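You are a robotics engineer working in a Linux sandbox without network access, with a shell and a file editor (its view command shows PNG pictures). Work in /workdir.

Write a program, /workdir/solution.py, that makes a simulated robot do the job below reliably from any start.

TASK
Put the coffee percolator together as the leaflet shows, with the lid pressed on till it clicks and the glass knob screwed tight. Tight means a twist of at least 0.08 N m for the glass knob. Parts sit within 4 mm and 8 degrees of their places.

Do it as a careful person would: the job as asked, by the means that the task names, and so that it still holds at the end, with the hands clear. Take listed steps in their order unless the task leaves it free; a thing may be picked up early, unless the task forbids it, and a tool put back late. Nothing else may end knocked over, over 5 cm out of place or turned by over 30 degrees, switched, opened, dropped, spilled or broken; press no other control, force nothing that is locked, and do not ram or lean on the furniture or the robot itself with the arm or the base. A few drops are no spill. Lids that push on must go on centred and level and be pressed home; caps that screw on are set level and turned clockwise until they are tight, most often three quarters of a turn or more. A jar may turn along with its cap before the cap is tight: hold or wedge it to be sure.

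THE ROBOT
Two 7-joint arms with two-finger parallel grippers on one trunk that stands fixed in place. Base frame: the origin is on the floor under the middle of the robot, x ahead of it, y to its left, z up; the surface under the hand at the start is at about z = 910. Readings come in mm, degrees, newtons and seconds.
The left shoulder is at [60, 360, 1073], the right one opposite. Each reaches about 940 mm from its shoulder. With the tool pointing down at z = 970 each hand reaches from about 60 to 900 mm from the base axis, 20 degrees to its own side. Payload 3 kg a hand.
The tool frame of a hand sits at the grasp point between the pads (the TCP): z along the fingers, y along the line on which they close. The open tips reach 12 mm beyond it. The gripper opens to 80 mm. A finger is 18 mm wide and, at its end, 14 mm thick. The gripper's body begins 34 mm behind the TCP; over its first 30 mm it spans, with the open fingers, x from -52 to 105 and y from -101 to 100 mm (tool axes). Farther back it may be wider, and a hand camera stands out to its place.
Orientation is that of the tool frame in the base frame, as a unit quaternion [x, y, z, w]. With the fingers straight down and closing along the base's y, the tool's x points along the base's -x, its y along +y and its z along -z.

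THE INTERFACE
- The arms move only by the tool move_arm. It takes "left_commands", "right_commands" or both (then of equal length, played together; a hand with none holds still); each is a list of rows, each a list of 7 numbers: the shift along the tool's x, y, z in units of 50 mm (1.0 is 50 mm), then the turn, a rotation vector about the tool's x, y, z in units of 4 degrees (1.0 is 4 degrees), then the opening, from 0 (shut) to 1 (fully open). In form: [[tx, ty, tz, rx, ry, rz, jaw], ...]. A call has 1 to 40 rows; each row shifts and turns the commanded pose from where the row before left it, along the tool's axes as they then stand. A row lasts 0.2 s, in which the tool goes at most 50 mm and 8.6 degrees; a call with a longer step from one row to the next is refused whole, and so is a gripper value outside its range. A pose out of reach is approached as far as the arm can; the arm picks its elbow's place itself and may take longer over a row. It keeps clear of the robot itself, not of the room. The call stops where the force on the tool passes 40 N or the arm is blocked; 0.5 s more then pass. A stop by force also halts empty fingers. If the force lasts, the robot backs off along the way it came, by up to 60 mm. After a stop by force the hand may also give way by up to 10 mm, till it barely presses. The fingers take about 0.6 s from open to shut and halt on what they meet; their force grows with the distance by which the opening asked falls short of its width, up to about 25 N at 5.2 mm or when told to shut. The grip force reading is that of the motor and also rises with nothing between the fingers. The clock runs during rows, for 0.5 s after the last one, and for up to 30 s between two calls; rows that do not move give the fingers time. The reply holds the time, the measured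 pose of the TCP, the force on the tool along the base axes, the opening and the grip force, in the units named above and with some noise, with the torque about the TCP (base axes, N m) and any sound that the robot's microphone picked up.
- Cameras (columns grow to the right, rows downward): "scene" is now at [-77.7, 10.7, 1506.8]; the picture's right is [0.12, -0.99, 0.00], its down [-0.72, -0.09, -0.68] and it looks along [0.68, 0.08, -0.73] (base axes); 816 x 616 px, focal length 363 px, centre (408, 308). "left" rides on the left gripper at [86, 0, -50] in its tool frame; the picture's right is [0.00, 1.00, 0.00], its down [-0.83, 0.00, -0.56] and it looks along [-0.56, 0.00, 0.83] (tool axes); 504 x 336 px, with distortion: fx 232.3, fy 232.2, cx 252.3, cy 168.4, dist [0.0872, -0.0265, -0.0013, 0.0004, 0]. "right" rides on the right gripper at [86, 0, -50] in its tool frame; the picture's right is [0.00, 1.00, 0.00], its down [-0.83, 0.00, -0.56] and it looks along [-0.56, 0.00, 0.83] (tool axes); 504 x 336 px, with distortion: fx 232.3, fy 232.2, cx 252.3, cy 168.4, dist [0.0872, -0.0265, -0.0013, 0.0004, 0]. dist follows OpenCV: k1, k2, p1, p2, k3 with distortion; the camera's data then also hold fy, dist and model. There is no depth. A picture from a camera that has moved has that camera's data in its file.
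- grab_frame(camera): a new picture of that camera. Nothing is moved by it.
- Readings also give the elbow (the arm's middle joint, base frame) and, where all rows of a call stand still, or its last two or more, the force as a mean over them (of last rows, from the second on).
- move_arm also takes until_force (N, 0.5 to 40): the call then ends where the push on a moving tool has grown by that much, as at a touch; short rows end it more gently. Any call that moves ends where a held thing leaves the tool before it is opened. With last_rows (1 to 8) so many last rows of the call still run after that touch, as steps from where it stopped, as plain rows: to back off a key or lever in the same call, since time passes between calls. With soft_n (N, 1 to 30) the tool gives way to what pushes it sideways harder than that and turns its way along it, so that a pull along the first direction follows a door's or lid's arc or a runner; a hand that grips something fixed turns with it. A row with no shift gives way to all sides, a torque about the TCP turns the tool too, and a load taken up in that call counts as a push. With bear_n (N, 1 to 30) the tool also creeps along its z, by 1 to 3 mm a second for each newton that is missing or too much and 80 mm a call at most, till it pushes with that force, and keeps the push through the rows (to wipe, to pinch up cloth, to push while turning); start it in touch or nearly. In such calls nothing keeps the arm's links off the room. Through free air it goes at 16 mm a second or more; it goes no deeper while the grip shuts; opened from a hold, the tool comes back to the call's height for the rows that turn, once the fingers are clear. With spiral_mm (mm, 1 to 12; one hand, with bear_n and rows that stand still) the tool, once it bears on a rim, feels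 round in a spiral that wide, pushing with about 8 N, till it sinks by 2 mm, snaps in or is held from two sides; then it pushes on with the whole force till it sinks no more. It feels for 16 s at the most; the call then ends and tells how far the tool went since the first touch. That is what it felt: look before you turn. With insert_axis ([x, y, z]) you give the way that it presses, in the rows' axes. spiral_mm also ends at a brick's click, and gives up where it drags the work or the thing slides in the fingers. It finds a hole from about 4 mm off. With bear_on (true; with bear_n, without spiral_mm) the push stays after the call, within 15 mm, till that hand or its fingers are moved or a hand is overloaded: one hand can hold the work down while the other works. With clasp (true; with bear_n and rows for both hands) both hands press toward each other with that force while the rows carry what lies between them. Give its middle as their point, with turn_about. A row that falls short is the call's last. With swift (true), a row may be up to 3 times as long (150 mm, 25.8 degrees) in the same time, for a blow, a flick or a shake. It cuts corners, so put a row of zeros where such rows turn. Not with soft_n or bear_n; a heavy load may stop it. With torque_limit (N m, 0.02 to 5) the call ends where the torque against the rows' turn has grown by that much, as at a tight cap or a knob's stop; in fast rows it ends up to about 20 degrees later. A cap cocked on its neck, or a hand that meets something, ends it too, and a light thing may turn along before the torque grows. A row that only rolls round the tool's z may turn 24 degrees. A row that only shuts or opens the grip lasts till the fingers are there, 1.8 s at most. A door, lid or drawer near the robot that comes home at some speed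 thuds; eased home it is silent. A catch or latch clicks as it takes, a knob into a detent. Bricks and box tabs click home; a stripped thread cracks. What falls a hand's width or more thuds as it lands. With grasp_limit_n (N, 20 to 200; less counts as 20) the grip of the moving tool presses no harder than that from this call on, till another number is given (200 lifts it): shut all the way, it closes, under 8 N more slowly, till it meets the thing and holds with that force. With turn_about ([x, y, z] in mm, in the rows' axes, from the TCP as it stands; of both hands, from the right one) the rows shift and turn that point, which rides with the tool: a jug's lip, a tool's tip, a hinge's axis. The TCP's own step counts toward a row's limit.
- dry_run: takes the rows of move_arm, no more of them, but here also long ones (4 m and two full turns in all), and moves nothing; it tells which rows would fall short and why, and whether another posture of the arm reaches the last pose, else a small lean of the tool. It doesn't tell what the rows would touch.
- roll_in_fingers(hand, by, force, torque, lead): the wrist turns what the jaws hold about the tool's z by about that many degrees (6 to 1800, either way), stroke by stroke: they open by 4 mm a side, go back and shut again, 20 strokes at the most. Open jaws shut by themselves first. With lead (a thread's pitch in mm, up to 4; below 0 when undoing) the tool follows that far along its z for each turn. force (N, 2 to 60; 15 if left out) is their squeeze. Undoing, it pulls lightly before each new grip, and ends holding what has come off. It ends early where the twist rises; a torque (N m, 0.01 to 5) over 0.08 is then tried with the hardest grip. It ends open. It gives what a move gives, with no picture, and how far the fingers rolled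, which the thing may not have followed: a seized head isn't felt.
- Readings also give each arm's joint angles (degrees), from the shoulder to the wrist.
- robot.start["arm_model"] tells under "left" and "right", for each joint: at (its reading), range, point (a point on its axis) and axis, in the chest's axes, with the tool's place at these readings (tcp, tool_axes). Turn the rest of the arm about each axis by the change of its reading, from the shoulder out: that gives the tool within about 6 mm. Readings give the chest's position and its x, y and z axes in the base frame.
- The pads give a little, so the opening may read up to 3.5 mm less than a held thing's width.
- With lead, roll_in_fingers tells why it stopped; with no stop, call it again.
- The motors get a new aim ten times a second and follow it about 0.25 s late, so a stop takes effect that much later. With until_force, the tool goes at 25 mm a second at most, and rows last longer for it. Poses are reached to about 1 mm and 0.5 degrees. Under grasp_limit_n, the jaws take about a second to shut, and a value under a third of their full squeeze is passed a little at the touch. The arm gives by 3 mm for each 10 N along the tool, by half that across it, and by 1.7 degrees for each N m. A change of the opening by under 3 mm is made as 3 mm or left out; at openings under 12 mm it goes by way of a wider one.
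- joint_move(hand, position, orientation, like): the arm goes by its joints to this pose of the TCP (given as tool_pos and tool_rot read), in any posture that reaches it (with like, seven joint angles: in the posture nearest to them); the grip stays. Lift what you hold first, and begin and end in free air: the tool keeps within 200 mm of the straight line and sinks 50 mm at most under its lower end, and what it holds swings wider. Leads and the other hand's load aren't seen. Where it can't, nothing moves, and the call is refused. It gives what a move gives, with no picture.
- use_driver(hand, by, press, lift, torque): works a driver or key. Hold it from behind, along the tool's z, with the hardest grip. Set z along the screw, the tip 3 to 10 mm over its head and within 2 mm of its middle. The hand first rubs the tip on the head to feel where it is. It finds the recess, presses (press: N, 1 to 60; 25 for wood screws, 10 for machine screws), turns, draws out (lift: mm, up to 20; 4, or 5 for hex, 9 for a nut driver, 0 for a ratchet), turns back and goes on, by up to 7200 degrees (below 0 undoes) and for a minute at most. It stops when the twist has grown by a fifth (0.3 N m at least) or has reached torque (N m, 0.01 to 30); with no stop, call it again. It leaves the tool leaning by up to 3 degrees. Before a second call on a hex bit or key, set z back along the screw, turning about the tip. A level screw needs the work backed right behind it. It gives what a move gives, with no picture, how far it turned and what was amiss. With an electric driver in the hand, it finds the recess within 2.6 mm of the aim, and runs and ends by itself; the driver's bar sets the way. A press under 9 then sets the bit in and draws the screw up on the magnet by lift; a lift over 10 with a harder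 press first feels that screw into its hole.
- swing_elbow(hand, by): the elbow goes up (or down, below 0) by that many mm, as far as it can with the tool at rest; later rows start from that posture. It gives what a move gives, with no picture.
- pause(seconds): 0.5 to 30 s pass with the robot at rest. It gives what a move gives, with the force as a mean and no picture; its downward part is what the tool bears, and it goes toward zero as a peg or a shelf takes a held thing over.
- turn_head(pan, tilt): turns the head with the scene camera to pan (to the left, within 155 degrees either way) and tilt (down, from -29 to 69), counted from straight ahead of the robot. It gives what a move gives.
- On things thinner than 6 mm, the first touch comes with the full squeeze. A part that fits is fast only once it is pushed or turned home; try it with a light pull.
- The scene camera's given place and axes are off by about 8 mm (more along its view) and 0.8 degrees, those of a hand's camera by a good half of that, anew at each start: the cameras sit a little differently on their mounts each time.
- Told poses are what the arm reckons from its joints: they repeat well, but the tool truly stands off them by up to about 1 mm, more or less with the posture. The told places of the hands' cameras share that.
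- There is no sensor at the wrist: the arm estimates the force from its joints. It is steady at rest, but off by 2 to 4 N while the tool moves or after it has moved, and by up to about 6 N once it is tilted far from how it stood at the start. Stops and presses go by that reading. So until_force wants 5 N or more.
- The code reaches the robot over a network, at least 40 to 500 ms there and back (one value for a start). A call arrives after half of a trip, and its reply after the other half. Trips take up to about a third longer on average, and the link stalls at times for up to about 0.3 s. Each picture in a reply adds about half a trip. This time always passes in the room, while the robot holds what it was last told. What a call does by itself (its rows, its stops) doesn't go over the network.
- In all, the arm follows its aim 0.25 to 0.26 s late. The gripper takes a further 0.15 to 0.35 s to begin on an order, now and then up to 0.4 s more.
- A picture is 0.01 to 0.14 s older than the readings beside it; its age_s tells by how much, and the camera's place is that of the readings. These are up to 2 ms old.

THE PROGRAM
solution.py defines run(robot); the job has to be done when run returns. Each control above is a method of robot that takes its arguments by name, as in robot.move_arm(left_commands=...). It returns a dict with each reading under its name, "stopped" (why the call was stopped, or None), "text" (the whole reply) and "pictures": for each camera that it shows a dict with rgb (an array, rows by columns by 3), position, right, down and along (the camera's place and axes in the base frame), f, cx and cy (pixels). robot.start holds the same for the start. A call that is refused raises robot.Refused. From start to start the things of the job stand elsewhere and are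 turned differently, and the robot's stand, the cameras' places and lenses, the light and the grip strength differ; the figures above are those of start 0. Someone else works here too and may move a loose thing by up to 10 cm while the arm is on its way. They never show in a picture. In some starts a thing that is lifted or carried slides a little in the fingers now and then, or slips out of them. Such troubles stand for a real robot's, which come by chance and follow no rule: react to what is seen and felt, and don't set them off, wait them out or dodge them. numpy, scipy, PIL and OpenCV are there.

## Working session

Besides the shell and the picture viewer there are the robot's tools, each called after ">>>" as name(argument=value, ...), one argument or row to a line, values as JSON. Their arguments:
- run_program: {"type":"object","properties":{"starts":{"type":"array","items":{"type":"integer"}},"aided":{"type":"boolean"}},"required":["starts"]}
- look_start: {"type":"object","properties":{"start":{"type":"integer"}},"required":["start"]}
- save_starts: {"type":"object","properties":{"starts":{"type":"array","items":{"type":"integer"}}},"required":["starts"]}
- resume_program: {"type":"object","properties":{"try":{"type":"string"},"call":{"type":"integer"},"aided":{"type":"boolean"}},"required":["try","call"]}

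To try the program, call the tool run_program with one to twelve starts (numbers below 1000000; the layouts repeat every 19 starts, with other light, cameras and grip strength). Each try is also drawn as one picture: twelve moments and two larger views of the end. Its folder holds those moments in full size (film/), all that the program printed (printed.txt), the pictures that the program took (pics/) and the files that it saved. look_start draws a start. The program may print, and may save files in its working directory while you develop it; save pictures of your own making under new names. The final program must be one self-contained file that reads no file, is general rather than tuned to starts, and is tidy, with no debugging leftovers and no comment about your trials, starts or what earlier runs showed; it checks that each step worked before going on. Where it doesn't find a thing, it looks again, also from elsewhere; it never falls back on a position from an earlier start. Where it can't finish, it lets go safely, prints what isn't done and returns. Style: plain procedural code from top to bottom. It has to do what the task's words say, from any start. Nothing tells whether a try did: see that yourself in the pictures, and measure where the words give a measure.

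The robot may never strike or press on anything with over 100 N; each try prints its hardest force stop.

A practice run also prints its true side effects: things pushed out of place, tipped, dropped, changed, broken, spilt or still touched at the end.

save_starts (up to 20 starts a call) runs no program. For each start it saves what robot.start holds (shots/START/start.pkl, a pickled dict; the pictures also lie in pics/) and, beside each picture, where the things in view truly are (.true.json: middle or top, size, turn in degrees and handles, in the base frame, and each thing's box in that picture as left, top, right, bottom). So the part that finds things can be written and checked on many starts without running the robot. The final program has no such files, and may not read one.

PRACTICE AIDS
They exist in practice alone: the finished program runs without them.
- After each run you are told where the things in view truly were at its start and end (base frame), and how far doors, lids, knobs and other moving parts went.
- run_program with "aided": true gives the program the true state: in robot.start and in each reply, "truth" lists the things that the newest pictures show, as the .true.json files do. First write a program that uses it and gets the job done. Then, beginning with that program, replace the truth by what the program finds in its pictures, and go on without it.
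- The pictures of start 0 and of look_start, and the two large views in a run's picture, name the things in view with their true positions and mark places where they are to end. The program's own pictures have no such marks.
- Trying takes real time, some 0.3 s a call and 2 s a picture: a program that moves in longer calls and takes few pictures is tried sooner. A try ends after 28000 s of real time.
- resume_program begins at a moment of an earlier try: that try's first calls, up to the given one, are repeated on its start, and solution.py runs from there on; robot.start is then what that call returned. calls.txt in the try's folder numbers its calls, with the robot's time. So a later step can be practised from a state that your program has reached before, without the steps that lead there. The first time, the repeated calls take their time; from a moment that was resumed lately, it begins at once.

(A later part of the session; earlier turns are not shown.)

```bash
cd /workdir && sed -n 420,900p solution.py
```

```text
    score, seen = 0, 0
    for view in views:
        fit, part = (ring_scores if name in RINGS else blob_scores)(view, name, box, z)
        score, seen = score + fit, seen + part
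    return level_grid(box, z, FINE), score / np.maximum(seen, 0.7 + 0.15 * len(views))


def outline(view, name, foot, axes=np.eye(3)):
    """Points on a part's edges, counted from its foot, with their normals in the picture and their weights."""
    if name in RINGS and axes[2, 2] > 0.9:
        loops = np.array([radius * CIRCLE + height * UP for radius, height, _ in RINGS[name]]) @ axes.T
        weights = [weight for _, _, weight in RINGS[name]]
    else:
        points = np.vstack([radius * CIRCLE + height * UP for radius, height in HULLS[name]]) @ axes.T
        pixels = project(view, foot + points)
        hull = cv2.convexHull(pixels, returnPoints=False).ravel()
        hull = np.r_[hull, hull[0]]
        way = np.r_[0, np.cumsum(np.linalg.norm(np.diff(pixels[hull], axis=0), axis=1))]
        steps = np.linspace(0, way[-1], len(CIRCLE), endpoint=False)
        loops, weights = np.array([np.interp(steps, way, points[hull, k]) for k in range(3)]).T[None], [1]
    pixels = project(view, foot + loops)
    normals = (np.roll(pixels, 1, 1) - np.roll(pixels, -1, 1))[..., ::-1] * [1, -1]
    normals /= np.linalg.norm(normals, axis=-1, keepdims=True) + 1e-6
    return loops.reshape(-1, 3), normals.reshape(-1, 2), np.repeat(weights, len(CIRCLE)) / sum(weights) / len(CIRCLE)


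def edge_match(view, feet, points, normals, weights):
    """How well the picture's edges follow an outline set at each of these places."""
    pixels = project(view, feet[:, None] + points)
    slopes = sample(view['slopes'], pixels).reshape(pixels.shape + (2,))
    across = np.linalg.norm(np.einsum('knit,ni->knt', slopes, normals), axis=-1)
    along = np.linalg.norm(np.einsum('knit,ni->knt', slopes, normals[:, ::-1] * [1, -1]), axis=-1)
    seen = sample(view['clear'], pixels) * weights
    return ((across / (across + 0.12) - along / (along + 0.12)) * seen).sum(1) / np.maximum(seen.sum(1), 0.7)


def refine(view, name, foot, reach=4.0):
    """The place near this one where the part fits the picture best, and how well it fits."""
    for span, step in ((reach, 0.5), (0.5, 0.125)):
        feet = foot + level_grid((-span, span + 0.01) * 2, 0, step).reshape(-1, 3)
        match = edge_match(view, feet, *outline(view, name, foot))
        foot = feet[match.argmax()]
    return foot, match.max()


def peaks(grid, score, count):
    """The best places, well apart from each other, with their scores."""
    found, score = [], score.copy()
    for _ in range(count):
        best = np.unravel_index(score.argmax(), score.shape)
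        found.append((grid[best], score[best]))
        score[np.linalg.norm(grid - grid[best], axis=-1) < 18] = -1
    return found


def handle_bearing(views, pot):
    """The direction of the pot's black handle."""
    angles = np.arange(0, 360, 2)
    ways = np.array([heading(angle) for angle in angles])
    path = np.array([pot + out * ways + height * UP for out, height in HANDLE])
    score = seen = 0
    for view in views:
        clear = view['clear'].copy()
        hull_mask(view, pot + 54 * CIRCLE + np.array([0, 138])[:, None, None] * UP, clear)
        pixels = project(view, path)
        grey, shown = sample(view['log'].mean(2), pixels), sample(clear, pixels) > 0.99
        sides = np.minimum(*[np.roll(np.where(shown, grey, 9), by, 1) for by in (-8, 8)])
        shown &= sides < 9
        score, seen = score + (np.clip((sides - grey) / 0.7, -0.3, 1) * shown).sum(0), seen + shown.sum(0)
    score = score / np.maximum(seen, 3 + len(views))
    score = np.mean([np.roll(score, by) for by in range(-2, 3)], 0)
    return angles[score.argmax()]


# ---------------------------------------------------------------- free room over the counter

def front_edge(views):
    """The x at which the bright counter begins."""
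    grid = level_grid((300, 800, -250, 250), COUNTER, 4.0)
    steps = 0
    for view in views:
        pixels = project(view, grid)
        grey, clear = sample(view['log'], pixels).mean(2), sample(view['clear'], pixels)
        steps = steps + (np.clip(grey[4:] - grey[:-4], -0.5, 0.5) * clear[4:] * clear[:-4]).sum(1)
    return grid[2 + np.argmax(steps), 0, 0]


def agreed_surface(views, z):
    """Per view: the cells of this level at which two other views show the same pattern."""
    grid = level_grid(ROOM['box'], z, CELL / 2)
    layers = []
    for view in views:
        texture, usable = counter_texture(view, grid, CELL / 2)
        texture = np.clip(texture, -0.06, 0.06)
        layers.append((texture / (np.sqrt(cv2.GaussianBlur(texture ** 2, (0, 0), 3)) + 1e-4), usable))
    votes = np.zeros((len(views),) + grid.shape[:2], np.uint8)
    for a in range(len(views)):
        for b in range(a):
            if np.linalg.norm(views[a]['position'] - views[b]['position']) > 60:
                alike = cv2.GaussianBlur(layers[a][0] * layers[b][0], (0, 0), 3) > 0.55
                votes[[a, b]] += alike & layers[a][1] & layers[b][1]
    return np.array([cv2.morphologyEx(np.uint8(agreed >= 2), cv2.MORPH_OPEN, np.ones((7, 7))) for agreed in votes])


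def map_heights(views):
    """Map how high things can be: where views agree on a pattern, there is a surface and their sight lines are free."""
    box, z = ROOM['box'], ROOM['z']
    grid = level_grid(box, z, CELL)
    height = np.full(grid.shape[:2], 100, np.float32)
    for top in (0, 14, 20, 26, 32, 38):
        surfaces = agreed_surface(views, z + top)
        if top == 0:
            ROOM['bare'] = surfaces.sum(0)[::2, ::2] >= 2
        else:
            surfaces &= surfaces.sum(0) >= 4
        for view, surface in zip(views, surfaces):
            place = camera_pose(view)[0]
            for level in range(top, 100, 8):
                below = place[:2] + (grid[..., :2] - place[:2]) * (place[2] - z - top) / (place[2] - z - level)
                cells = np.float32((below - [box[0], box[2]]) / (CELL / 2))
                free = cv2.remap(surface, cells[..., 1], cells[..., 0], cv2.INTER_NEAREST) > 0
                height[free] = np.minimum(height[free], level)
    ROOM['height'] = height


def map_clutter():
    """Map the things that are not the percolator's parts."""
    grid, height = level_grid(ROOM['box'], ROOM['z'], CELL), ROOM['height']
    taken = ~ROOM['bare'] & (grid[..., 0] > ROOM['edge'] + 20) & (gaps_to(grid, columns()) > 18)
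    taken = cv2.morphologyEx(taken.astype(np.uint8), cv2.MORPH_OPEN, np.ones((4, 4)))
    tall = cv2.morphologyEx(taken & (height > 60), cv2.MORPH_CLOSE, np.ones((5, 5)))
    tall = taken & cv2.dilate(cv2.morphologyEx(tall, cv2.MORPH_OPEN, np.ones((15, 15))), np.ones((9, 9)))
    ROOM['to_any'] = CELL * cv2.distanceTransform(1 - taken, cv2.DIST_L2, 5)
    ROOM['to_tall'] = CELL * cv2.distanceTransform(1 - tall, cv2.DIST_L2, 5)
    ROOM['low'] = cv2.GaussianBlur(cv2.dilate(height * taken, np.ones((5, 5))), (0, 0), 1.5)


def look_up(layer, points):
    box, layer = ROOM['box'], ROOM[layer]
    i = np.clip(np.rint((points[..., 0] - box[0]) / CELL), 0, layer.shape[0] - 1).astype(int)
    j = np.clip(np.rint((points[..., 1] - box[2]) / CELL), 0, layer.shape[1] - 1).astype(int)
    return layer[i, j]


def pot_columns(at):
    stands = [(0, 54, 135), (68, 11, 124), (88, 11, 124), (-68, 13, 100), (-88, 13, 130)]
    stands += [(0, radius, PARTS[name]['seat'] + top) for name in PARTS_IN[4:] for radius, top in PARTS[name]['bulk']]
    return [(*(at + out * heading(ROOM['handle']))[:2], radius, at[2] + top) for out, radius, top in stands]


def columns(skip=()):
    """The parts as upright cylinders (x, y, radius, z of the top)."""
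    found = []
    for name, at in PLACE.items():
        if name == 'pot' and name not in skip:
            found += pot_columns(at)
        elif name in FALLEN and name not in skip:
            found += [(x, y, radius + 2, z + radius + 2) for radius, height in EDGES[name]
                      for x, y, z in [at + height * FALLEN[name][:, 2]]]
        elif name not in skip:
            found += [(*at[:2], radius, at[2] + top) for radius, top in PARTS[name]['bulk']]
    return found


def hand_points(hand, poses, opening, holds=None):
    """Points on the underside of the hand, the wrist and what the hand holds, for each pose."""
    ring = np.array([heading(angle) for angle in range(0, 360, 30)])
    points = [(x, side * (opening / 2 + y), z) for x in (-9, 9) for side in (1, -1)
              for y, z in ((0, 12), (14, 12), (16, -8), (26, -28))]
    points += [(x, y, -34) for x in (-27, 0, 27) for y in np.linspace(-101, 101, 13)]
    points += [(x, y, z) for y in (-16, 16) for x, z in ((-52, -38), (-52, -75), (55, -55), (80, -40), (110, -50))]
    points += [(x, side * 95, -115) for x in (-30, 30) for side in (1, -1)]
    points = np.vstack([points, 46 * ring - 100 * UP, 60 * ring - 160 * UP])
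    poses = np.atleast_2d(poses)
    axes = Rotation.from_euler('ZY', poses[:, 3:] * [1, -1], degrees=True).as_matrix() * [-1, 1, -1]
    parts = [poses[:, None, :3] + points @ axes.transpose(0, 2, 1)]
    along = axes[:, :, 2]
    wrist = poses[:, :3] - 207 * along
    inward = SHOULDER[hand] - wrist
    offset = inward - along * (inward * along).sum(1, keepdims=True)
    joint = wrist + 88 * offset / np.linalg.norm(offset, axis=1, keepdims=True)
    inward *= [1, 1, 0] / np.linalg.norm(inward[:, :2], axis=1, keepdims=True)
    parts.append((0.7 * joint + 0.3 * wrist + 74 * along)[:, None] + 40 * ring @ axes.transpose(0, 2, 1))
    for back in (0, 60, 120):
        parts.append((joint + back * inward + (0.2 * back - 60) * UP)[:, None] + 55 * ring)
    if holds:
        drop = PARTS[holds].get('grip', 135) + 3
        parts.append(poses[:, None, :3] + PARTS[holds]['bulk'][0][0] * ring - drop * UP)
    return np.concatenate(parts, 1)


def gaps_to(points, cylinders):
    gap = np.full(points.shape[:-1], 200.0)
    for x, y, radius, top in cylinders:
        aside = np.hypot(points[..., 0] - x, points[..., 1] - y) - radius
        gap = np.minimum(gap, np.hypot(np.maximum(aside, 0), np.maximum(points[..., 2] - top, 0)))
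    return gap


def gap_cost(gap):
    return 30 * np.exp(-gap / 10) + 300 * (gap < 6)


def crowding(points, cylinders):
    """Cost of each set of points for coming near the parts, tall things and low clutter."""
    above = points[..., 2] - ROOM['z']
    to_tall = np.hypot(look_up('to_tall', points), np.maximum(above - TALLEST, 0))
    sunk = np.maximum(look_up('low', points) - above, 0)
    return gap_cost(gaps_to(points, cylinders).min(-1)) + gap_cost(to_tall.min(-1) - 4) + 0.15 * sunk.max(-1) \
        + 0.01 * sunk.sum(-1)


def travel(robot, hand, goal):
    """Up, across at a height that clears everything, and down to the goal."""
    arm = ARM[hand]
    if np.abs(arm['joints'][[0, 2]]).max() > 85:
        park(robot, hand)
    start, goal, cylinders = pose_of(hand), np.asarray(goal, float), columns(skip=[arm['holds']])
    lowest = max(start[2], goal[2])
    for z in np.arange(lowest, max(lowest + 1, 1340), 15):
        corners = raised(start, z - start[2]), raised(goal, z - goal[2])
        points = hand_points(hand, line_to(hand, *corners, 15.0), arm['jaw'], arm['holds'])
        if crowding(points, cylinders).max() < 5:
            break
    return move(robot, hand, *corners, goal)


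# ---------------------------------------------------------------- finding a part that has fallen over

EDGES = {
    'stem': [(28, 3)] + [(2, height) for height in range(12, 132, 6)],
    'spring': [(6, 1), (6, 8), (6, 15)],
    'basket': [(35, 44), (35, 1)],
}
# Of a part on its side. least: the lowest match at which a survey shows it; waists, tilts: where along its axis
# and with which tilts of the hand it may be taken; limits: between which tilts the hand may set it down.
LYING = {
    'stem': dict(least=0.33, waists=(72, 84, 96, 108, 118), tilts=range(-52, 30, 8), limits=(-65, 55)),
    'spring': dict(least=0.5, waists=(8,), tilts=(-44, -36, 20, 28), limits=(-45, 24)),
    'basket': dict(least=0.33, waists=(41,), tilts=(-52, -44, -36, 38), limits=(-52, 40)),
}
VOXEL = 2.5


def new_edges(before, now):
    """Where a picture has sharp edges that an earlier one from the same pose has not."""
    old, new = [np.linalg.norm(view['slopes'], axis=-1) for view in (before, now)]
    pixels = np.stack(np.meshgrid(*[np.arange(n) for n in new.shape[::-1]]), -1)[::24, ::24]
    ground = on_level(now, sight_lines(now, pixels), ROOM['z'])
    warp = cv2.findHomography(pixels.reshape(-1, 2), project(before, ground), cv2.LMEDS)[0]
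    old = cv2.warpPerspective(old, warp, new.shape[::-1], flags=cv2.INTER_LINEAR + cv2.WARP_INVERSE_MAP)
    return cv2.GaussianBlur(np.clip((new - 1.1 * cv2.dilate(old, np.ones((3, 3)))) / 0.06, 0, 1), (0, 0), 1.2)


def change_volume(views, name):
    """For points over the counter, apart from the other parts: how far all pictures show something new there.

    A glint on a coloured thing is as small as the spring, so for that only dull colours count."""
    known = columns(skip=[name])
    edges = [np.log(new_edges(before, now) * (now['dull'] if name == 'spring' else 1) + 0.15)
             for before, now in zip(ROOM['first'], views)]
    layers = []
    for height in np.arange(0, 80, VOXEL):
        grid = level_grid(ROOM['box'], ROOM['z'] + height, VOXEL)
        total, seen = 0, 0
        for view, new in zip(views, edges):
            pixels = project(view, grid)
            shown = sample(view['clear'], pixels) > 0.99
            total, seen = total + sample(new, pixels) * shown, seen + shown
        layers.append(np.exp((total + np.log(0.15)) / (seen + 1)) * (gaps_to(grid, known) > 3))
    return np.stack(layers, -1)


def find_fallen(views, name):
    """The likeliest pose of a part among what is new: (score, foot, axes)."""
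    volume = change_volume(views, name)
    origin = np.array([ROOM['box'][0], ROOM['box'][2], ROOM['z']])
    points = np.vstack([radius * CIRCLE[::2 if radius > 12 else 6 if radius > 4 else 24] + height * UP
                        for radius, height in EDGES[name]])
    middle = points.mean(0)

    def placed(values, points):
        turns = Rotation.from_euler('ZY', values[3:].T, degrees=True).as_matrix()
        turned = (points - middle) @ turns.transpose(0, 2, 1)
        return turned + values[:3].T[:, None] - turned[..., 2].min(1)[:, None, None] * UP

    def misfit(values):
        return -map_coordinates(volume, ((placed(values, points) - origin) / VOXEL).T, order=1).mean(0)

    blobs = cv2.GaussianBlur((volume ** 3).mean(2), (0, 0), 3)
    fits = [differential_evolution(misfit, [(x - 50, x + 50), (y - 50, y + 50), (z, z + 25), (-200, 200), (0, 180)],
                                   popsize=40, maxiter=150, tol=1e-3, seed=0, polish=False, vectorized=True,
                                   updating='deferred')
            for (x, y, z), _ in peaks(level_grid(ROOM['box'], ROOM['z'], VOXEL), blobs, 8)]
    best = min(fits, key=lambda fit: fit.fun)
    axes = Rotation.from_euler('ZY', best.x[3:], degrees=True)
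    return -best.fun, placed(best.x[:, None], points)[0].mean(0) - axes.apply(middle), axes.as_matrix()


def end_brightness(views, middle, axes, sense):
    """How bright the top (sense 1) or the bottom (-1) of a lying part is in the pictures that face it."""
    disc = middle + (20 * CIRCLE + 22 * sense * UP) @ axes.T
    facing = [max(sense * (view['position'] - middle) @ axes[:, 2], 1e-3) for view in views]
    shades = [sample(view['log'], project(view, disc[None])).mean() - np.median(view['log']) for view in views]
    return np.average(shades, weights=facing)


def rest_pose(views, name, near):
    """How the spring or the basket rests near this point, its darker end taken as the top: (score, foot, axes)."""
    (radius, low), (_, high) = HULLS[name]
    half = (low + high) / 2
    best = -1, None, None
    for turn, lean in [(0, 0)] + [(turn, 90) for turn in range(0, 180, 4)]:
        axes = Rotation.from_euler('ZY', [turn, lean], degrees=True).as_matrix()
        foot = np.r_[near[:2], ROOM['z'] + (radius if lean else half)] - half * axes[:, 2]
        feet = foot + level_grid((-9, 9.1) * 2, 0, 1.0).reshape(-1, 3)
        match = np.mean([edge_match(view, feet, *outline(view, name, foot, axes)) for view in views], 0)
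        if match.max() > best[0]:
            best = match.max(), feet[match.argmax()] + half * axes[:, 2], axes
    fit, middle, axes = best
    if axes[2, 2] < 0.9 and end_brightness(views, middle, axes, 1) > end_brightness(views, middle, axes, -1):
        axes = axes * [-1, 1, -1]
    return fit, middle - half * axes[:, 2], axes


# ---------------------------------------------------------------- looking round

def other(hand):
    return 'left' if hand == 'right' else 'right'


def nearer_hand(point):
    return min(SIDE, key=lambda hand: np.linalg.norm(point - SHOULDER[hand]))


def look(robot, hand):
    reply = robot.grab_frame(camera=hand)
    listen(reply)
    return prepare(reply['pictures'][hand], hand)


def viewing_pose(point, yaw, tilt, z, angle):
    """The pose at height z whose camera sees the point at this angle from the fingers' direction."""
    axes = tool_axes(yaw, tilt)
    line = axes @ [-np.sin(np.radians(angle)), 0, np.cos(np.radians(angle))]
    start = point - axes @ CAMERA_IN_TOOL
    return np.r_[start + line * (z - start[2]) / line[2], yaw, tilt]


def survey(robot, middle=40):
    """Pictures of the counter from above, by both hands and from all sides of this y."""
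    views = []
    for hand in SIDE:
        park(robot, hand)
    for hand, side in SIDE.items():
        set_jaws(robot, hand, 80)
        move(robot, hand, (580, middle + 130 * side, 1220, -90 * side, -15))
        views.append(look(robot, hand))
        edge = ROOM.setdefault('edge', front_edge(views))
        for x, y, yaw, tilt in ((150, 400, -100, -20), (280, 400, -180, -25), (290, 150, -195, -35),
                                (130, 130, -185, -10), (90, 260, -10, 5), (130, 330, 80, -15)):
            move(robot, hand, (edge + x, middle + y * side, 1220, yaw * side, tilt))
            views.append(look(robot, hand))
        park(robot, hand)
    ROOM['box'] = (edge - 60, edge + 500, -620, 720)
    return views


def shape_of(name):
    """What to look for and the height of its foot: a pot that has its lid on is told by the lid."""
    return ('lid', PARTS['lid']['seat']) if name == 'pot' and 'lid' in PARTS_IN else (name, 0)


def candidates(views, name, box, count):
    """The likeliest places of a part on the counter, with their scores."""
    shape, height = shape_of(name)
    grid, score = scan(views, shape, box, ROOM['z'] + height)
    grid[..., 2] = ROOM['z']
    depth = grid[..., 0] - ROOM['edge']
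    score *= (depth > 0) * np.clip((450 - depth) / 120, 0.3, 1)
    for neighbour, at in PLACE.items():
        if neighbour != name and all(arm['holds'] != neighbour for arm in ARM.values()):
            apart = PARTS[neighbour]['bulk'][0][0] + PARTS[name]['bulk'][0][0] / 2
            score *= np.linalg.norm(grid - at, axis=-1) > apart - 4
    return peaks(grid, score, count)


def credit(name, at):
    """Less than 1 for a place with little bare counter round it, or where a near look did not show the part."""
    bare = look_up('bare', at + (PARTS[name]['bulk'][0][0] + 20) * CIRCLE).mean()
    misses = sum(missing == name and np.linalg.norm(at - place) < 12 for missing, place in NOT_THERE)
    return np.clip(bare / 0.35, 0.3, 1) * 0.65 ** misses


def find_parts(views):
    """Note the likeliest place of each part that is still on the counter and map what else is there."""
    PLACE.clear()
    FALLEN.clear()
    map_heights(views)
    scores = {}
    for name in ('pot', 'lid', 'basket', 'plate', 'stem', 'knob', 'spring'):
        if name not in PARTS_IN:
            box = (ROOM['edge'] - 60, ROOM['edge'] + 460, -560, 640)
            options = [(at, score * credit(name, at)) for at, score in candidates(views, name, box, 8)]
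            PLACE[name], scores[name] = max(options, key=lambda option: option[1])
        if name == 'pot':
            ROOM['handle'], ROOM['handle_seen_at'] = handle_bearing(views, PLACE[name]), PLACE[name]
    map_clutter()
    return scores


def views_around(robot, point, turns, lowest, angle):
    """Pictures of a point from these sides, each from as low as the room allows."""
    hand = nearer_hand(point)
    park(robot, other(hand))
    set_jaws(robot, hand, 80)
    views = []
    for turn in turns:
        yaw = bearing(SHOULDER[hand], point) + turn * SIDE[hand]
        poses = within_reach(hand, [viewing_pose(point, yaw, 0, z, angle) for z in range(lowest, 1240, 20)])
        cost = crowding(hand_points(hand, poses, 80), columns()) + 0.03 * poses[:, 2]
        travel(robot, hand, poses[cost.argmin()])
        views.append(look(robot, hand))
    return views


def find_handle(robot):
    pot = PLACE['pot']
    views = views_around(robot, pot + 100 * UP, (-170, 70, -50), 1220, 26)
    ROOM['handle'], ROOM['handle_seen_at'] = handle_bearing(views, pot), pot


def spot(view, name):
    """Find a part in one near picture, where it was or moved from there; tells whether it shows."""
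    before = PLACE[name]
    shape, height = shape_of(name)
    best = PARTS[shape]['least'], None
    for at, score in candidates([view], name, before[[0, 0, 1, 1]] + [-170, 170, -170, 170], 4):
        foot, fit = refine(view, shape, at + height * UP, 10.0)
        match = score * fit * (1.6 if np.linalg.norm((foot - before)[:2]) < 6 else 1)
        if match > best[0]:
            best = match, foot - height * UP
    if best[1] is not None:
        PLACE[name] = best[1]
    return best[1] is not None


def search(robot, hand, name):
    """Look for a part that is not where it was: from higher up, then all over the counter."""
    yaw = bearing(SHOULDER[hand], PLACE[name]) - 90 * SIDE[hand]
    travel(robot, hand, viewing_pose(PLACE[name], yaw, 0, 1220, 24))
    if not spot(look(robot, hand), name):
        NOT_THERE.append((name, PLACE[name]))
        search_counter(robot, name)


def look_closer(robot, name):
    """See from close by how the spring or the basket stands or lies; tells whether it is there."""
    middle = PLACE[name] + HULLS[name][1][1] / 2 * FALLEN.get(name, np.eye(3))[:, 2]
    views = views_around(robot, middle, (-180, -110, -40, 30, 90), 1000, 40)
    score, PLACE[name], FALLEN[name] = rest_pose(views, name, middle)
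    if FALLEN[name][2, 2] > 0.9:
        del FALLEN[name]
    return score > 0.1


def search_counter(robot, name):
    """Survey the counter anew for a part, which may have fallen over."""
    for middle in (40, 40, -5, 85):
        views = survey(robot, middle)
        standing = find_parts(views)[name]
        if middle == 40 and name in LYING and standing < 0.5:
            score, foot, axes = find_fallen(views, name)
            if score > LYING[name]['least'] and (name == 'spring' or axes[2, 2] < 0.7):
                PLACE[name], FALLEN[name] = foot, axes
                map_clutter()
        if (name in FALLEN or standing > 0.4) and (name not in ('spring', 'basket') or look_closer(robot, name)):
            return
    raise Unfinished(f'the {name} was not found in a pose that the hands can take it from')
```

```bash
cd /workdir && sed -n 900,1534p solution.py
```

```text
def stem_tip(view, reach=9.0):
    """The point of the counter under the stem's tip, or None if no tip shows near the pot's middle."""
    foot, fit = refine(view, 'tip', PLACE['pot'], reach)
    return foot if fit > 0.2 else None


def collar_is_bare(view, tip):
    """Whether the stem's collar outshines its foot, as it does till the spring covers it."""
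    middle = PLACE['pot'] + 0.45 * (tip - PLACE['pot']) + PARTS['spring']['seat'] * UP
    side = CIRCLE[CIRCLE @ (view['position'] - middle) > 0]
    collar, foot = np.median(sample(view['log'].mean(2), project(view, middle + [6.8 * side, 12 * side])), 1)
    return collar - foot > 0.43


# ---------------------------------------------------------------- choosing how to take a part

def grip_height(name, tilt):
    """A tilted finger reaches lower with its corner, so it grips a little higher."""
    tilt = np.radians(np.abs(tilt))
    return PARTS[name]['grip'] + 12 * np.cos(tilt) + 9 * np.sin(tilt) - 12


def round_poses(hand, point, tilts):
    """Poses at a point for every turn that the wrist can take and these tilts."""
    turns = bearing(SHOULDER[hand], point) + SIDE[hand] * np.arange(-195, 100, 15)
    return np.array([[*point, yaw, tilt] for tilt in tilts for yaw in turns])


def reaches_pot(hand, name, pot, tilts):
    tilts = np.atleast_1d(tilts)
    poses = np.tile([*pot, bearing(SHOULDER[hand], pot) + 180, 0], (len(tilts), 1))
    poses[:, 2] += PARTS[name]['entry'] + PARTS[name]['grip'] + 14
    poses[:, 4] = tilts
    return (stretch(hand, poses) < REACH - 4) & (tilts >= -25)


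def miss_cost(hand, poses):
    """Cost of poses for being like one that came to nothing."""
    return sum(60 * (np.abs(poses - pose) < [12, 12, 12, 40, 15]).all(1) for by, pose in MISSED_GRASPS if by == hand)


def standing_grasps(hand, name, at):
    """Poses that take a standing part from above, and what each costs by itself."""
    poses = round_poses(hand, at, (0, -12, -24, -36, -46))
    poses[:, 2] += grip_height(name, poses[:, 4])
    return poses, 0.5 * np.abs(poses[:, 4])


def righting_tilt(name, poses):
    """For grasps across a fallen part: the tilt at which the hand sets it down, and how far it then still leans.

    The spring may stand on either end."""
    axis = FALLEN[name][:, 2]
    sense = np.sign(np.cos(np.radians(poses[..., 3] - bearing((0, 0), axis))))
    if name == 'spring':
        sense = -np.sign(poses[..., 4])
    upright = poses[..., 4] + sense * np.degrees(np.arccos(axis[2]))
    tilt = np.clip(upright, *LYING[name]['limits'])
    return tilt, np.abs(upright - tilt)


def lying_grasps(hand, name, at):
    """Poses that take a fallen part across its axis, and what each costs by itself."""
    axis = FALLEN[name][:, 2]
    middle = bearing(SHOULDER[hand], at) - 47 * SIDE[hand]
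    turns = [wrapped(bearing((0, 0), axis) + flip - middle) for flip in (0, 180)]
    poses = np.array([backed(np.r_[at + waist * axis, middle + turn, tilt], 4) for waist in LYING[name]['waists']
                      for turn in turns if abs(turn) < 150 for tilt in LYING[name]['tilts']])
    points = hand_points(hand, poses, PARTS[name]['opening'])
    short = np.maximum(ROOM['z'] + 1 - points[:, :16, 2].min(1), 0)
    poses[:, 2] += short
    grounded = points[:, 16:, 2].min(1) + short < ROOM['z'] + 5
    return poses, 0.1 * righting_tilt(name, poses)[1] ** 2 + short ** 2 + 1000 * grounded


def grasps(name, at):
    """Per hand: the poses that take a part from here, their points and their cost apart from the pot."""
    found = {}
    for hand in SIDE:
        poses, cost = (lying_grasps if name in FALLEN else standing_grasps)(hand, name, at)
        reached = np.maximum(stretch(hand, poses), stretch(hand, raised(poses, 45))) < REACH + 3
        if reached.any():
            poses, cost = poses[reached], cost[reached]
            points = hand_points(hand, poses, PARTS[name]['opening'])
            turn = np.abs(poses[:, 3] - bearing(SHOULDER[hand], at) + 60 * SIDE[hand])
            cost = cost + crowding(points, columns(skip=[name, 'pot'])) + 0.01 * turn
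            found[hand] = poses, points, cost + 0.01 * stretch(hand, poses) + miss_cost(hand, poses)
    return found


def best_grasp(name, found, pot):
    """(cost, hand, pose, whether that hand can go on to the pot with this tilt)."""
    best = 1000.0, None, None, False
    for hand, (poses, points, cost) in found.items():
        direct = reaches_pot(hand, name, pot, poses[:, 4]) & (name not in FALLEN)
        cost = cost + gap_cost(gaps_to(points, pot_columns(pot)).min(-1)) + 45 * ~direct
        k = cost.argmin()
        if cost[k] < best[0]:
            best = cost[k], hand, poses[k], direct[k]
    return best


def free_spots(name, radius):
    """Places on the bare counter with room for a part of this radius."""
    edge = ROOM['edge']
    spots = level_grid((edge + radius + 8, edge + 270 - radius, -400, 500), ROOM['z'], 15.0).reshape(-1, 3)
    room = np.minimum(look_up('to_any', spots), gaps_to(spots, columns(skip=[name])))
    return spots[room > radius + 12]


def overreach(pot):
    """Cost of a place of the pot for the hand that has to work upright on top of it."""
    excess = stretch(nearer_hand(pot), [*(pot + 200 * UP), 0, 0]) - REACH
    return 600 * (excess > 0) + max(excess + 30, 0)


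# ---------------------------------------------------------------- taking, carrying and setting down

def holding(hand):
    return ARM[hand]['holds'] and abs(ARM[hand]['width'] - ARM[hand]['held_width']) < 3


def take_hold(hand, name, foot, width):
    """Note how the part lies in the shut fingers; tells whether they are as far apart as it is wide."""
    arm = ARM[hand]
    arm.update(holds=name, held_width=width, upright=arm['tilt'], part=(foot - arm['at']) @ arm['axes'] * [1, 0, 1])
    return holding(hand)


def let_go(robot, hand, opening, by=70, away=raised):
    set_jaws(robot, hand, opening)
    ARM[hand]['holds'] = None
    move(robot, hand, away(pose_of(hand), by), step=20.0)


def come_over(robot, hand, name, pose, heights):
    """Come down over a part, looking at it at each height; the corrected pose, or None if that is off."""
    for height in heights:
        before = PLACE[name]
        if not travel(robot, hand, raised(pose, height)) and ARM[hand]['stopped']:
            MISSED_GRASPS.append((hand, pose))
            move(robot, hand, raised(pose_of(hand), 60))
            return None
        if not spot(look(robot, hand), name):
            MISSED_GRASPS.append((hand, pose))
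            search(robot, hand, name)
            return None
        if np.linalg.norm(PLACE[name] - before) > 10:
            return None
        pose = pose + np.r_[PLACE[name] - before, 0, 0]
    return pose


def close_in(robot, hand, pose, away=raised):
    """Bring the open fingers the last stretch and shut them; tells whether they got there."""
    if move(robot, hand, away(pose, 30)) and move(robot, hand, pose, step=5.0, until_force=8):
        set_jaws(robot, hand, 0)
        return True
    return False


def pick(robot, name, hand, pose):
    """Take a standing part and lift it a little; tells whether the fingers got hold of it."""
    park(robot, other(hand))
    set_jaws(robot, hand, PARTS[name]['opening'])
    pose = come_over(robot, hand, name, pose, (150, 55))
    if pose is None:
        return False
    if close_in(robot, hand, pose) and take_hold(hand, name, PLACE[name], PARTS[name]['width']):
        move(robot, hand, raised(pose, 25), step=10.0)
        return True
    MISSED_GRASPS.append((hand, pose))
    let_go(robot, hand, PARTS[name]['opening'])
    return False


def pick_fallen(robot, name, hand, pose):
    """Take a fallen part and note the tilt that rights it; tells whether the fingers got hold of it."""
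    arm, opening = ARM[hand], PARTS[name]['opening']
    park(robot, other(hand))
    set_jaws(robot, hand, opening)
    there = travel(robot, hand, raised(backed(pose, 40), 40))
    if not (there and close_in(robot, hand, pose, backed) and take_hold(hand, name, PLACE[name], PARTS[name]['width'])):
        MISSED_GRASPS.append((hand, pose))
        let_go(robot, hand, opening, 40, backed)
        search_counter(robot, name)
        return False
    tilt = righting_tilt(name, pose)[0]
    rings = np.array([radius * CIRCLE + height * UP for radius, height in EDGES[name]]) @ FALLEN.pop(name).T
    rings = (PLACE[name] + rings - arm['at']) @ arm['axes'] @ tool_axes(0, tilt).T
    foot = min(rings.mean(1), key=lambda middle: middle[2])
    foot[2] = min(rings[..., 2].min() - 1, hand_points(hand, [0, 0, 1000, 0, tilt], opening)[0, :, 2].min() - 1005)
    arm.update(upright=tilt, part=foot @ tool_axes(0, tilt))
    move(robot, hand, raised(pose, 40), step=10.0)
    return True


def carrying_pose(hand, foot, yaw):
    """The pose that brings the held part upright with its foot at this point."""
    arm = ARM[hand]
    return np.r_[foot - tool_axes(yaw, arm['upright']) @ arm['part'], yaw, arm['upright']]


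def set_down(robot, hand, at, pose):
    """Set the held part down with this pose, unless it is lost on the way; tells whether it is there."""
    name = ARM[hand]['holds']
    if not holding(hand) or not travel(robot, hand, raised(pose, 25)) or not holding(hand):
        return False
    move(robot, hand, raised(pose, -2), step=3.0, until_force=6)
    PLACE[name] = at
    let_go(robot, hand, PARTS[name]['opening'])
    return True


def set_aside(robot, hand, avoid=None):
    """Set the held part down where a hand can best take it to the pot, clear of the points to avoid."""
    name = ARM[hand]['holds']
    radius, top = np.max(PARTS[name]['bulk'], 0)
    options = []
    for at in free_spots(name, radius)[::5]:
        poses = np.array([carrying_pose(hand, at, pose[3]) for pose in round_poses(hand, at, [0])])
        poses = poses[stretch(hand, raised(poses, 45)) < REACH]
        if len(poses) and (avoid is None or gaps_to(avoid, [(*at[:2], radius, at[2] + top)]).min() > 30):
            cost = crowding(hand_points(hand, poses, PARTS[name]['opening']), columns(skip=[name]))
            cost += 0.1 * np.abs(poses[:, 4]) * np.abs(poses[:, 3] - bearing(SHOULDER[hand], at) + 60 * SIDE[hand]) / 90
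            onward = best_grasp(name, grasps(name, at), PLACE['pot'])
            total = cost.min() + onward[0] + 100 * (not onward[3]) + 0.02 * np.linalg.norm(at - PLACE[name])
            options.append((total, at, poses[cost.argmin()]))
    for total, at, pose in sorted(options, key=lambda option: option[0])[:3]:
        if set_down(robot, hand, at, pose) or not holding(hand):
            return
        move(robot, hand, raised(pose_of(hand), 40))
    raise Unfinished(f'there is no room to set the {name} down')


def clear_the_way(robot, name):
    """Set aside the loose part that most bars the way to this one; tells whether there was one."""
    options = []
    for neighbour in [part for part in PLACE if part not in (name, 'pot')]:
        at = PLACE.pop(neighbour)
        cost, *wanted, _ = best_grasp(name, grasps(name, PLACE[name]), PLACE['pot'])
        PLACE[neighbour] = at
        taking, hand, pose, _ = best_grasp(neighbour, grasps(neighbour, at), PLACE['pot'])
        if max(cost, taking) < 300:
            options.append((cost + taking, neighbour, hand, pose, wanted))
    if options:
        _, neighbour, hand, pose, wanted = min(options, key=lambda option: option[0])
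        if pick(robot, neighbour, hand, pose):
            set_aside(robot, hand, avoid=hand_points(*wanted, PARTS[name]['opening']))
        if ARM[hand]['holds']:
            let_go(robot, hand, 60)
            search_counter(robot, neighbour)
    return bool(options)


def hand_cost(hand, poses, opening, name):
    """Cost of poses for nearing things other than this part or the ends of the arm's reach and the wrist's turn."""
    poses = np.atleast_2d(poses)
    turn = np.abs(poses[:, 3] - bearing(SHOULDER[hand], poses[0]) + 45 * SIDE[hand])
    beyond = (stretch(hand, raised(poses, 25)) > REACH + 3) | (turn > 152)
    return crowding(hand_points(hand, poses, opening), columns(skip=[name])) + 1000 * beyond


def foot_grasp():
    """(cost, hand, pose, opening) of the best grip on the fallen stem's foot, across its rim or on its faces."""
    foot, axis = PLACE['stem'], FALLEN['stem'][:, 2]
    options = []
    for hand in SIDE:
        middle = bearing(SHOULDER[hand], foot) - 45 * SIDE[hand]
        for turn, opening, back in ((0, 78, 4), (180, 78, 4), (90, 32, 22), (270, 32, 22)):
            yaw = middle + wrapped(bearing((0, 0), axis) + turn - middle)
            poses = np.array([backed(np.r_[foot + 3 * axis, yaw, tilt], back) for tilt in range(-36, 25, 12)])
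            cost = hand_cost(hand, poses, opening, 'stem') + miss_cost(hand, poses) + 0.3 * np.abs(poses[:, 4])
            options.append((cost.min(), hand, poses[cost.argmin()], opening))
    return min(options, key=lambda option: option[0])


def laying_pose(hand, pose, opening):
    """Where the hand that has the stem's foot in this pose lays it down so that it can be righted, or None."""
    foot, axes = PLACE['stem'], FALLEN['stem']
    best = 250.0, None
    for at in free_spots('stem', 29)[::7]:
        for turn in range(-240, 241, 40):
            spin = Rotation.from_euler('Z', turn, degrees=True).as_matrix()
            PLACE['stem'], FALLEN['stem'] = at + 30 * UP, spin @ axes
            goal = np.r_[PLACE['stem'] + spin @ (pose[:3] - foot), pose[3] + turn, pose[4]]
            shaft = at + np.outer(range(0, 150, 20), heading(bearing((0, 0), axes[:, 2]) + turn))
            room = gaps_to(shaft, columns(skip=['stem'])), look_up('to_any', shaft), shaft[:, 0] - ROOM['edge'] - 35
            if np.min(room) > 18 and (cost := hand_cost(hand, goal, opening, 'stem')[0]) < best[0]:
                cost += best_grasp('stem', grasps('stem', PLACE['stem']), PLACE['pot'])[0]
                best = min(best, (cost, goal), key=lambda option: option[0])
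    PLACE['stem'], FALLEN['stem'] = foot, axes
    return best[1]


def draw_out(robot):
    """Draw the fallen stem out foot first and lay it in the open; tells whether there was a way to try."""
    cost, hand, pose, opening = foot_grasp()
    goal = laying_pose(hand, pose, opening) if cost < 300 else None
    if goal is None:
        return False
    back = np.r_[heading(bearing(FALLEN['stem'][:, 2], (0, 0))), 0, 0]
    way = raised(pose + np.outer(range(0, 120, 10), back), 5)
    room = np.minimum(gaps_to(way[:, :3] - 30 * UP, columns(skip=['stem'])), look_up('to_any', way))
    free = (room > min(room[0] - 2, 35)) & (hand_cost(hand, way, opening, 'stem') < 300)
    drawn = way[max(np.cumprod(free).sum() - 1, 0)]
    park(robot, other(hand))
    set_jaws(robot, hand, opening)
    there = travel(robot, hand, raised(backed(pose, 40), 40))
    if there and close_in(robot, hand, pose, backed) and ARM[hand]['width'] > 2:
        move(robot, hand, way[0], drawn, step=10.0)
        if move(robot, hand, *[raised(end, 1230 - end[2]) for end in (drawn, goal)], raised(goal, 25)):
            move(robot, hand, goal, step=3.0, until_force=6)
    MISSED_GRASPS.append((hand, pose))
    let_go(robot, hand, opening, 50, backed)
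    search_counter(robot, 'stem')
    return True


def rim_grasp(to):
    """(cost, hand, pose) of the best pinch of the pot's rim for taking it to this place."""
    pot = PLACE['pot']
    best = 1000.0, None, None
    for hand in SIDE:
        for side in (90, -90):
            poses = round_poses(hand, pot + 135 * UP, [0])
            poses[:, :3] += 49 * np.array([heading(yaw + side) for yaw in poses[:, 3]])
            cost = 1000.0 * (np.abs(wrapped(2 * (poses[:, 3] + side - ROOM['handle']))) < 50) + miss_cost(hand, poses)
            for ends in (poses, poses + np.r_[to - pot, 0, 0]):
                cost += hand_cost(hand, ends, 24, 'pot') + 0.005 * stretch(hand, ends)
            if cost.min() < best[0]:
                best = cost.min(), hand, poses[cost.argmin()]
    return best


def way_is_free(start, end):
    """Whether the pot, its handle and its spout pass everything on the straight way."""
    way = np.linspace(start, end, 12)
    cylinders = columns(skip=['pot'])
    gaps = [gaps_to(way, cylinders) - 54, look_up('to_any', way) - 56, look_up('to_tall', way) - 110]
    gaps += [gaps_to(way + out * heading(ROOM['handle']) + 35 * UP, cylinders) - 18 for out in (-80, 80)]
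    return all(gap.min() >= min(gap[0] - 3, 8) for gap in gaps)


def better_pot_place(names):
    """Where to move the pot if no hand reaches over it upright or it bars the way to a part; else None."""
    pot = PLACE['pot']
    found = {name: grasps(name, PLACE[name]) for name in names}

    def trouble(at):
        costs = [best_grasp(name, found[name], at)[0] for name in names] + [overreach(at)]
        urgent = len(costs) if names[0] == 'lid' else 1
        return sum(costs[:urgent]) + np.minimum(costs[urgent:], 170).sum()

    best = trouble(pot) - 120, None
    for at in free_spots('pot', 54):
        if np.linalg.norm(at - pot) < 220 and way_is_free(pot, at):
            cost = trouble(at) + 0.1 * np.linalg.norm(at - pot)
            if cost < best[0]:
                best = min(best, (cost + rim_grasp(at)[0], at), key=lambda option: option[0])
    return best[1]


def move_pot(robot, to):
    """Pinch the pot's rim and set it down at this place."""
    _, hand, pose = rim_grasp(to)
    park(robot, other(hand))
    set_jaws(robot, hand, 24)
    pose = come_over(robot, hand, 'pot', pose, (150, 60))
    if pose is None:
        return
    shift = np.r_[to - PLACE['pot'], 0, 0]
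    if close_in(robot, hand, pose) and 0.5 < ARM[hand]['width'] < 8:
        move(robot, hand, raised(pose, 6), raised(pose + shift, 6), raised(pose + shift, 1), step=10.0)
        PLACE['pot'] = PLACE['pot'] + (ARM[hand]['at'] - pose[:3]) * [1, 1, 0]
    else:
        MISSED_GRASPS.append((hand, pose))
    let_go(robot, hand, 24, 110)
    if not spot(look(robot, hand), 'pot'):
        search(robot, hand, 'pot')


# ---------------------------------------------------------------- putting the parts in

def pot_yaw(hand, foot):
    """The turn of the hand with the most room and reach over the pot."""
    poses = np.array([carrying_pose(hand, foot, pose[3]) for pose in round_poses(hand, foot, [0])])
    turn = np.abs(poses[:, 3] - bearing(SHOULDER[hand], foot) + 150 * SIDE[hand])
    cost = crowding(hand_points(hand, poses, 40), columns(skip=PARTS)) + 0.05 * turn
    return poses[np.argmin(cost + 10 * np.maximum(stretch(hand, raised(poses, 14)) - REACH, 0)), 3]


def line_up(view, name):
    """The point of the counter under the axis that the part goes onto, or None if that does not show."""
    before = PLACE['pot']
    if not spot(view, 'pot') or np.linalg.norm(PLACE['pot'] - before) > 10:
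        return None
    return stem_tip(view) if name in ('spring', 'basket', 'plate') else PLACE['pot']


def lowest_pose(hand, axis, height, yaw):
    """The pose that brings the held part's foot down to this height, or as near as the pot's rim lets the hand."""
    pose = carrying_pose(hand, axis + height * UP, yaw)
    return raised(pose, max(axis[2] + 141 - hand_points(hand, pose, 40)[0, 16:65, 2].min(), 0))


def lower_in(robot, hand, axis, yaw):
    """Lower the held part along the axis till it touches; tells whether it got deep enough."""
    arm = ARM[hand]
    name = arm['holds']
    part = PARTS[name]
    move(robot, hand, lowest_pose(hand, axis, part['let_go'] + (0.5 if name == 'knob' else -0.5), yaw),
         step=2.5, until_force=6)
    short = arm['at'] - carrying_pose(hand, axis + part['let_go'] * UP, yaw)[:3]
    if np.linalg.norm(short[:2]) > 5 or short[2] > max(0.5 * (part['entry'] - part['let_go']), 10):
        return False
    if name == 'basket' and np.linalg.norm(PLACE['pot'] - axis) > 1.5:
        move(robot, hand, pose_of(hand) + np.r_[PLACE['pot'] - axis, 0, 0], step=1.5)
    return True


def put_in(robot, hand):
    """Carry the held part over the pot, line it up and lower it; tells whether it was let go in its place."""
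    arm = ARM[hand]
    name = arm['holds']
    part = PARTS[name]
    for attempt in range(5):
        pot = PLACE['pot']
        if not holding(hand) or not reaches_pot(hand, name, pot, arm['upright'])[0]:
            break
        yaw = pot_yaw(hand, pot + part['entry'] * UP)
        height, angle = part['view']
        travel(robot, hand, viewing_pose(pot + 135 * UP, yaw, arm['upright'], pot[2] + height + 15 * attempt, angle))
        axis = line_up(look(robot, hand), name) if holding(hand) else None
        if axis is None:
            continue
        above = [carrying_pose(hand, axis + (part['entry'] + by) * UP, yaw) for by in (22, 8)]
        there = move(robot, hand, *above, step=15.0)
        if there and holding(hand) and lower_in(robot, hand, axis, yaw) and holding(hand):
            let_go(robot, hand, part['opening'], 45)
            return True
        move(robot, hand, above[0], step=10.0)
    if holding(hand):
        set_aside(robot, hand)
    if not arm['holds']:
        search(robot, hand, 'pot')
    return False


def seat_error(view, name):
    """How far the picture shows the part off the pot's axis, or None if it does not show it at its height."""
    if not spot(view, 'pot'):
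        return None
    if name in ('stem', 'spring'):
        tip = stem_tip(view, 17.0 if name == 'stem' else 9.0)
        return None if tip is None or name == 'spring' and collar_is_bare(view, tip) else tip - PLACE['pot']
    foot, fit = refine(view, name, PLACE['pot'] + PARTS[name]['seat'] * UP)
    least = {'basket': 0.3, 'plate': 0.3, 'lid': 0.2, 'knob': 0.1}[name]
    return (foot - PLACE['pot']) * [1, 1, 0] if fit > least else None


def look_at_seat(robot, hand, name):
    """Look at the pot, from other sides if need be; gives the part's seat_error."""
    PARTS_IN.append(name)
    at = PLACE.pop(name)
    poses = [(ARM[hand]['yaw'], ARM[hand]['tilt'])]
    poses += [(bearing(SHOULDER[hand], PLACE['pot']) + turn * SIDE[hand], 0) for turn in (-90, 0)]
    for yaw, tilt in poses:
        travel(robot, hand, viewing_pose(PLACE['pot'] + 135 * UP, yaw, tilt, PLACE['pot'][2] + 235, 22))
        error = seat_error(look(robot, hand), name)
        if error is not None:
            break
    PLACE[PARTS_IN.pop()] = at
    return error


def take_back(robot, hand, name, axis):
    """Grip a part that sits wrong in the pot and lift it clear; tells whether the fingers got hold of it."""
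    arm, part = ARM[hand], PARTS[name]
    arm['part'] = -grip_height(name, arm['upright']) * UP @ tool_axes(0, arm['upright'])
    pose = lowest_pose(hand, axis, part['seat'] + 2 * (name == 'lid'), pot_yaw(hand, axis + part['entry'] * UP))
    set_jaws(robot, hand, part['opening'])
    travel(robot, hand, raised(pose, 60))
    if close_in(robot, hand, pose) and take_hold(hand, name, axis + part['seat'] * UP, part['width']):
        move(robot, hand, raised(pose, part['entry'] - part['seat'] + 22), step=10.0)
        return True
    let_go(robot, hand, part['opening'])
    return False


def bring_to_pot(robot, hand, name):
    """Put the held part in and see that it sits right; tells whether it does, else it is back on the counter."""
    arm = ARM[hand]
    for _ in range(4):
        if not put_in(robot, hand):
            if not arm['holds']:
                return False
            let_go(robot, hand, 60)
            if np.linalg.norm((arm['at'] - PLACE['pot'])[:2]) > 70:
                break
        error = look_at_seat(robot, hand, name)
        if error is not None and (name != 'stem' or np.linalg.norm(error) < 3):
            return True
        if name == 'spring' or not take_back(robot, hand, name, PLACE['pot'] + (0 if error is None else error)):
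            break
    else:
        raise Unfinished(f'the {name} does not sit right in the pot')
    search_counter(robot, name)
    return False


def fit_part(robot, name):
    looked_again = False
    for _ in range(16):
        if np.linalg.norm(PLACE['pot'] - ROOM['handle_seen_at']) > 10:
            find_handle(robot)
        to = better_pot_place(ORDER[ORDER.index(name):]) if name != 'knob' else None
        if to is not None:
            move_pot(robot, to)
            continue
        cost, hand, pose, direct = best_grasp(name, grasps(name, PLACE[name]), PLACE['pot'])
        if cost > 300:
            if not clear_the_way(robot, name) and not (name == 'stem' and name in FALLEN and draw_out(robot)):
                if looked_again:
                    raise Unfinished(f'no hand gets at the {name}')
                NOT_THERE.append((name, PLACE[name]))
                search_counter(robot, name)
                looked_again = True
        elif not (pick_fallen if name in FALLEN else pick)(robot, name, hand, pose):
            continue
        elif not direct:
            set_aside(robot, hand)
            if ARM[hand]['holds']:
                let_go(robot, hand, 60)
                search_counter(robot, name)
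        elif bring_to_pot(robot, hand, name):
            PARTS_IN.append(name)
            del PLACE[name]
            return
    raise Unfinished(f'the {name} would not go into its place')


# ---------------------------------------------------------------- pressing the lid home and screwing the knob tight

def upright_over_pot(robot, turn):
    """Bring an open hand upright over the lid; gives the hand and its pose for gripping the knob."""
    for _ in range(5):
        pot = PLACE['pot']
        hand = nearer_hand(pot)
        park(robot, other(hand))
        set_jaws(robot, hand, 44)
        pose = np.r_[pot + 178 * UP, bearing(SHOULDER[hand], pot) - 60 * SIDE[hand] + turn, 0]
        pose = come_over(robot, hand, 'pot', pose, (55,))
        if pose is not None:
            return hand, pose
    raise Unfinished('the hand does not get over the lid')


def close_lid(robot):
    """Press on the lid with a finger on each side of its neck, harder and harder, till it clicks."""
    for turn in (0, -70, 45):
        hand, pose = upright_over_pot(robot, turn)
        move(robot, hand, pose, step=10.0)
        move(robot, hand, raised(pose, -30), step=2.0, until_force=6)
        for force in (12, 22, 30):
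            if not ROOM['latched']:
                take_readings(hand, robot.move_arm(**{hand + '_commands': [[0.0] * 6 + [44 / 80]] * 8}, bear_n=force))
        move(robot, hand, raised(pose, 50), step=15.0)
        if ROOM['latched']:
            return
    raise Unfinished('the lid did not click home')


def turn_knob(robot, sweep, press):
    """One clockwise stroke, pressing down so that the lid stays on and the counter holds the pot back.

    Gives the twist at the stroke's end, or None if the fingers did not get hold of the knob."""
    hand, pose = upright_over_pot(robot, sweep / 2)
    arm, twist = ARM[hand], None
    if close_in(robot, hand, pose) and abs(arm['width'] - PARTS['knob']['width']) < 3:
        rest, roll = [[0.0] * 7] * 4, [[0.0] * 5 + [1.5 * np.sign(sweep).item(), 0.0]] * (abs(sweep) // 6)
        take_readings(hand, robot.move_arm(**{hand + '_commands': rest + roll + rest}, bear_n=press))
        loaded = arm['twist']
        set_jaws(robot, hand, 44)
        twist = loaded - arm['twist']
    let_go(robot, hand, 44, 60)
    return twist


def screw_knob(robot):
    """Turn the knob past its thread's one turn, till the last three strokes end with a twist well over tight."""
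    turned, twists = 0, []
    for _ in range(18):
        sweep = 132 if turned < 360 else 36
        twist = turn_knob(robot, sweep, 16 if turned < 240 else 22 if turned < 360 else 28)
        if twist is None:
            continue
        turned += sweep
        twists.append(twist)
        if not ROOM['latched']:
            close_lid(robot)
            turn_knob(robot, -72, 28)
            turned, twists = min(turned, 360) - 72, []
        elif turned < 360 and len(twists) > 1 and min(twists) > 0.12:
            turn_knob(robot, -132, 28)
            turned, twists = 0, []
        elif turned > 400 and len(twists) > 2 and np.mean(twists[-3:]) > 0.11:
            return
    raise Unfinished('the knob is not tight')


def clear_hands(robot):
    """Put back what a hand still holds and take both hands away."""
    for hand in SIDE:
        name = ARM[hand]['holds']
        if name and not set_down(robot, hand, PLACE[name], carrying_pose(hand, PLACE[name], ARM[hand]['yaw'])):
            let_go(robot, hand, 80)
        park(robot, hand)


def run(robot):
    wake_arms(robot)
    try:
        views = ROOM['first'] = survey(robot)
        ROOM['z'] = calibrate(views, ROOM['box'])
        find_parts(views)
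        for name in ORDER:
            fit_part(robot, name)
            if name == 'lid':
                close_lid(robot)
        screw_knob(robot)
    except (Unfinished, robot.Refused) as trouble:
        print('Not done:', trouble, '- in the pot so far:', ', '.join(PARTS_IN) or 'nothing')
    clear_hands(robot)
```

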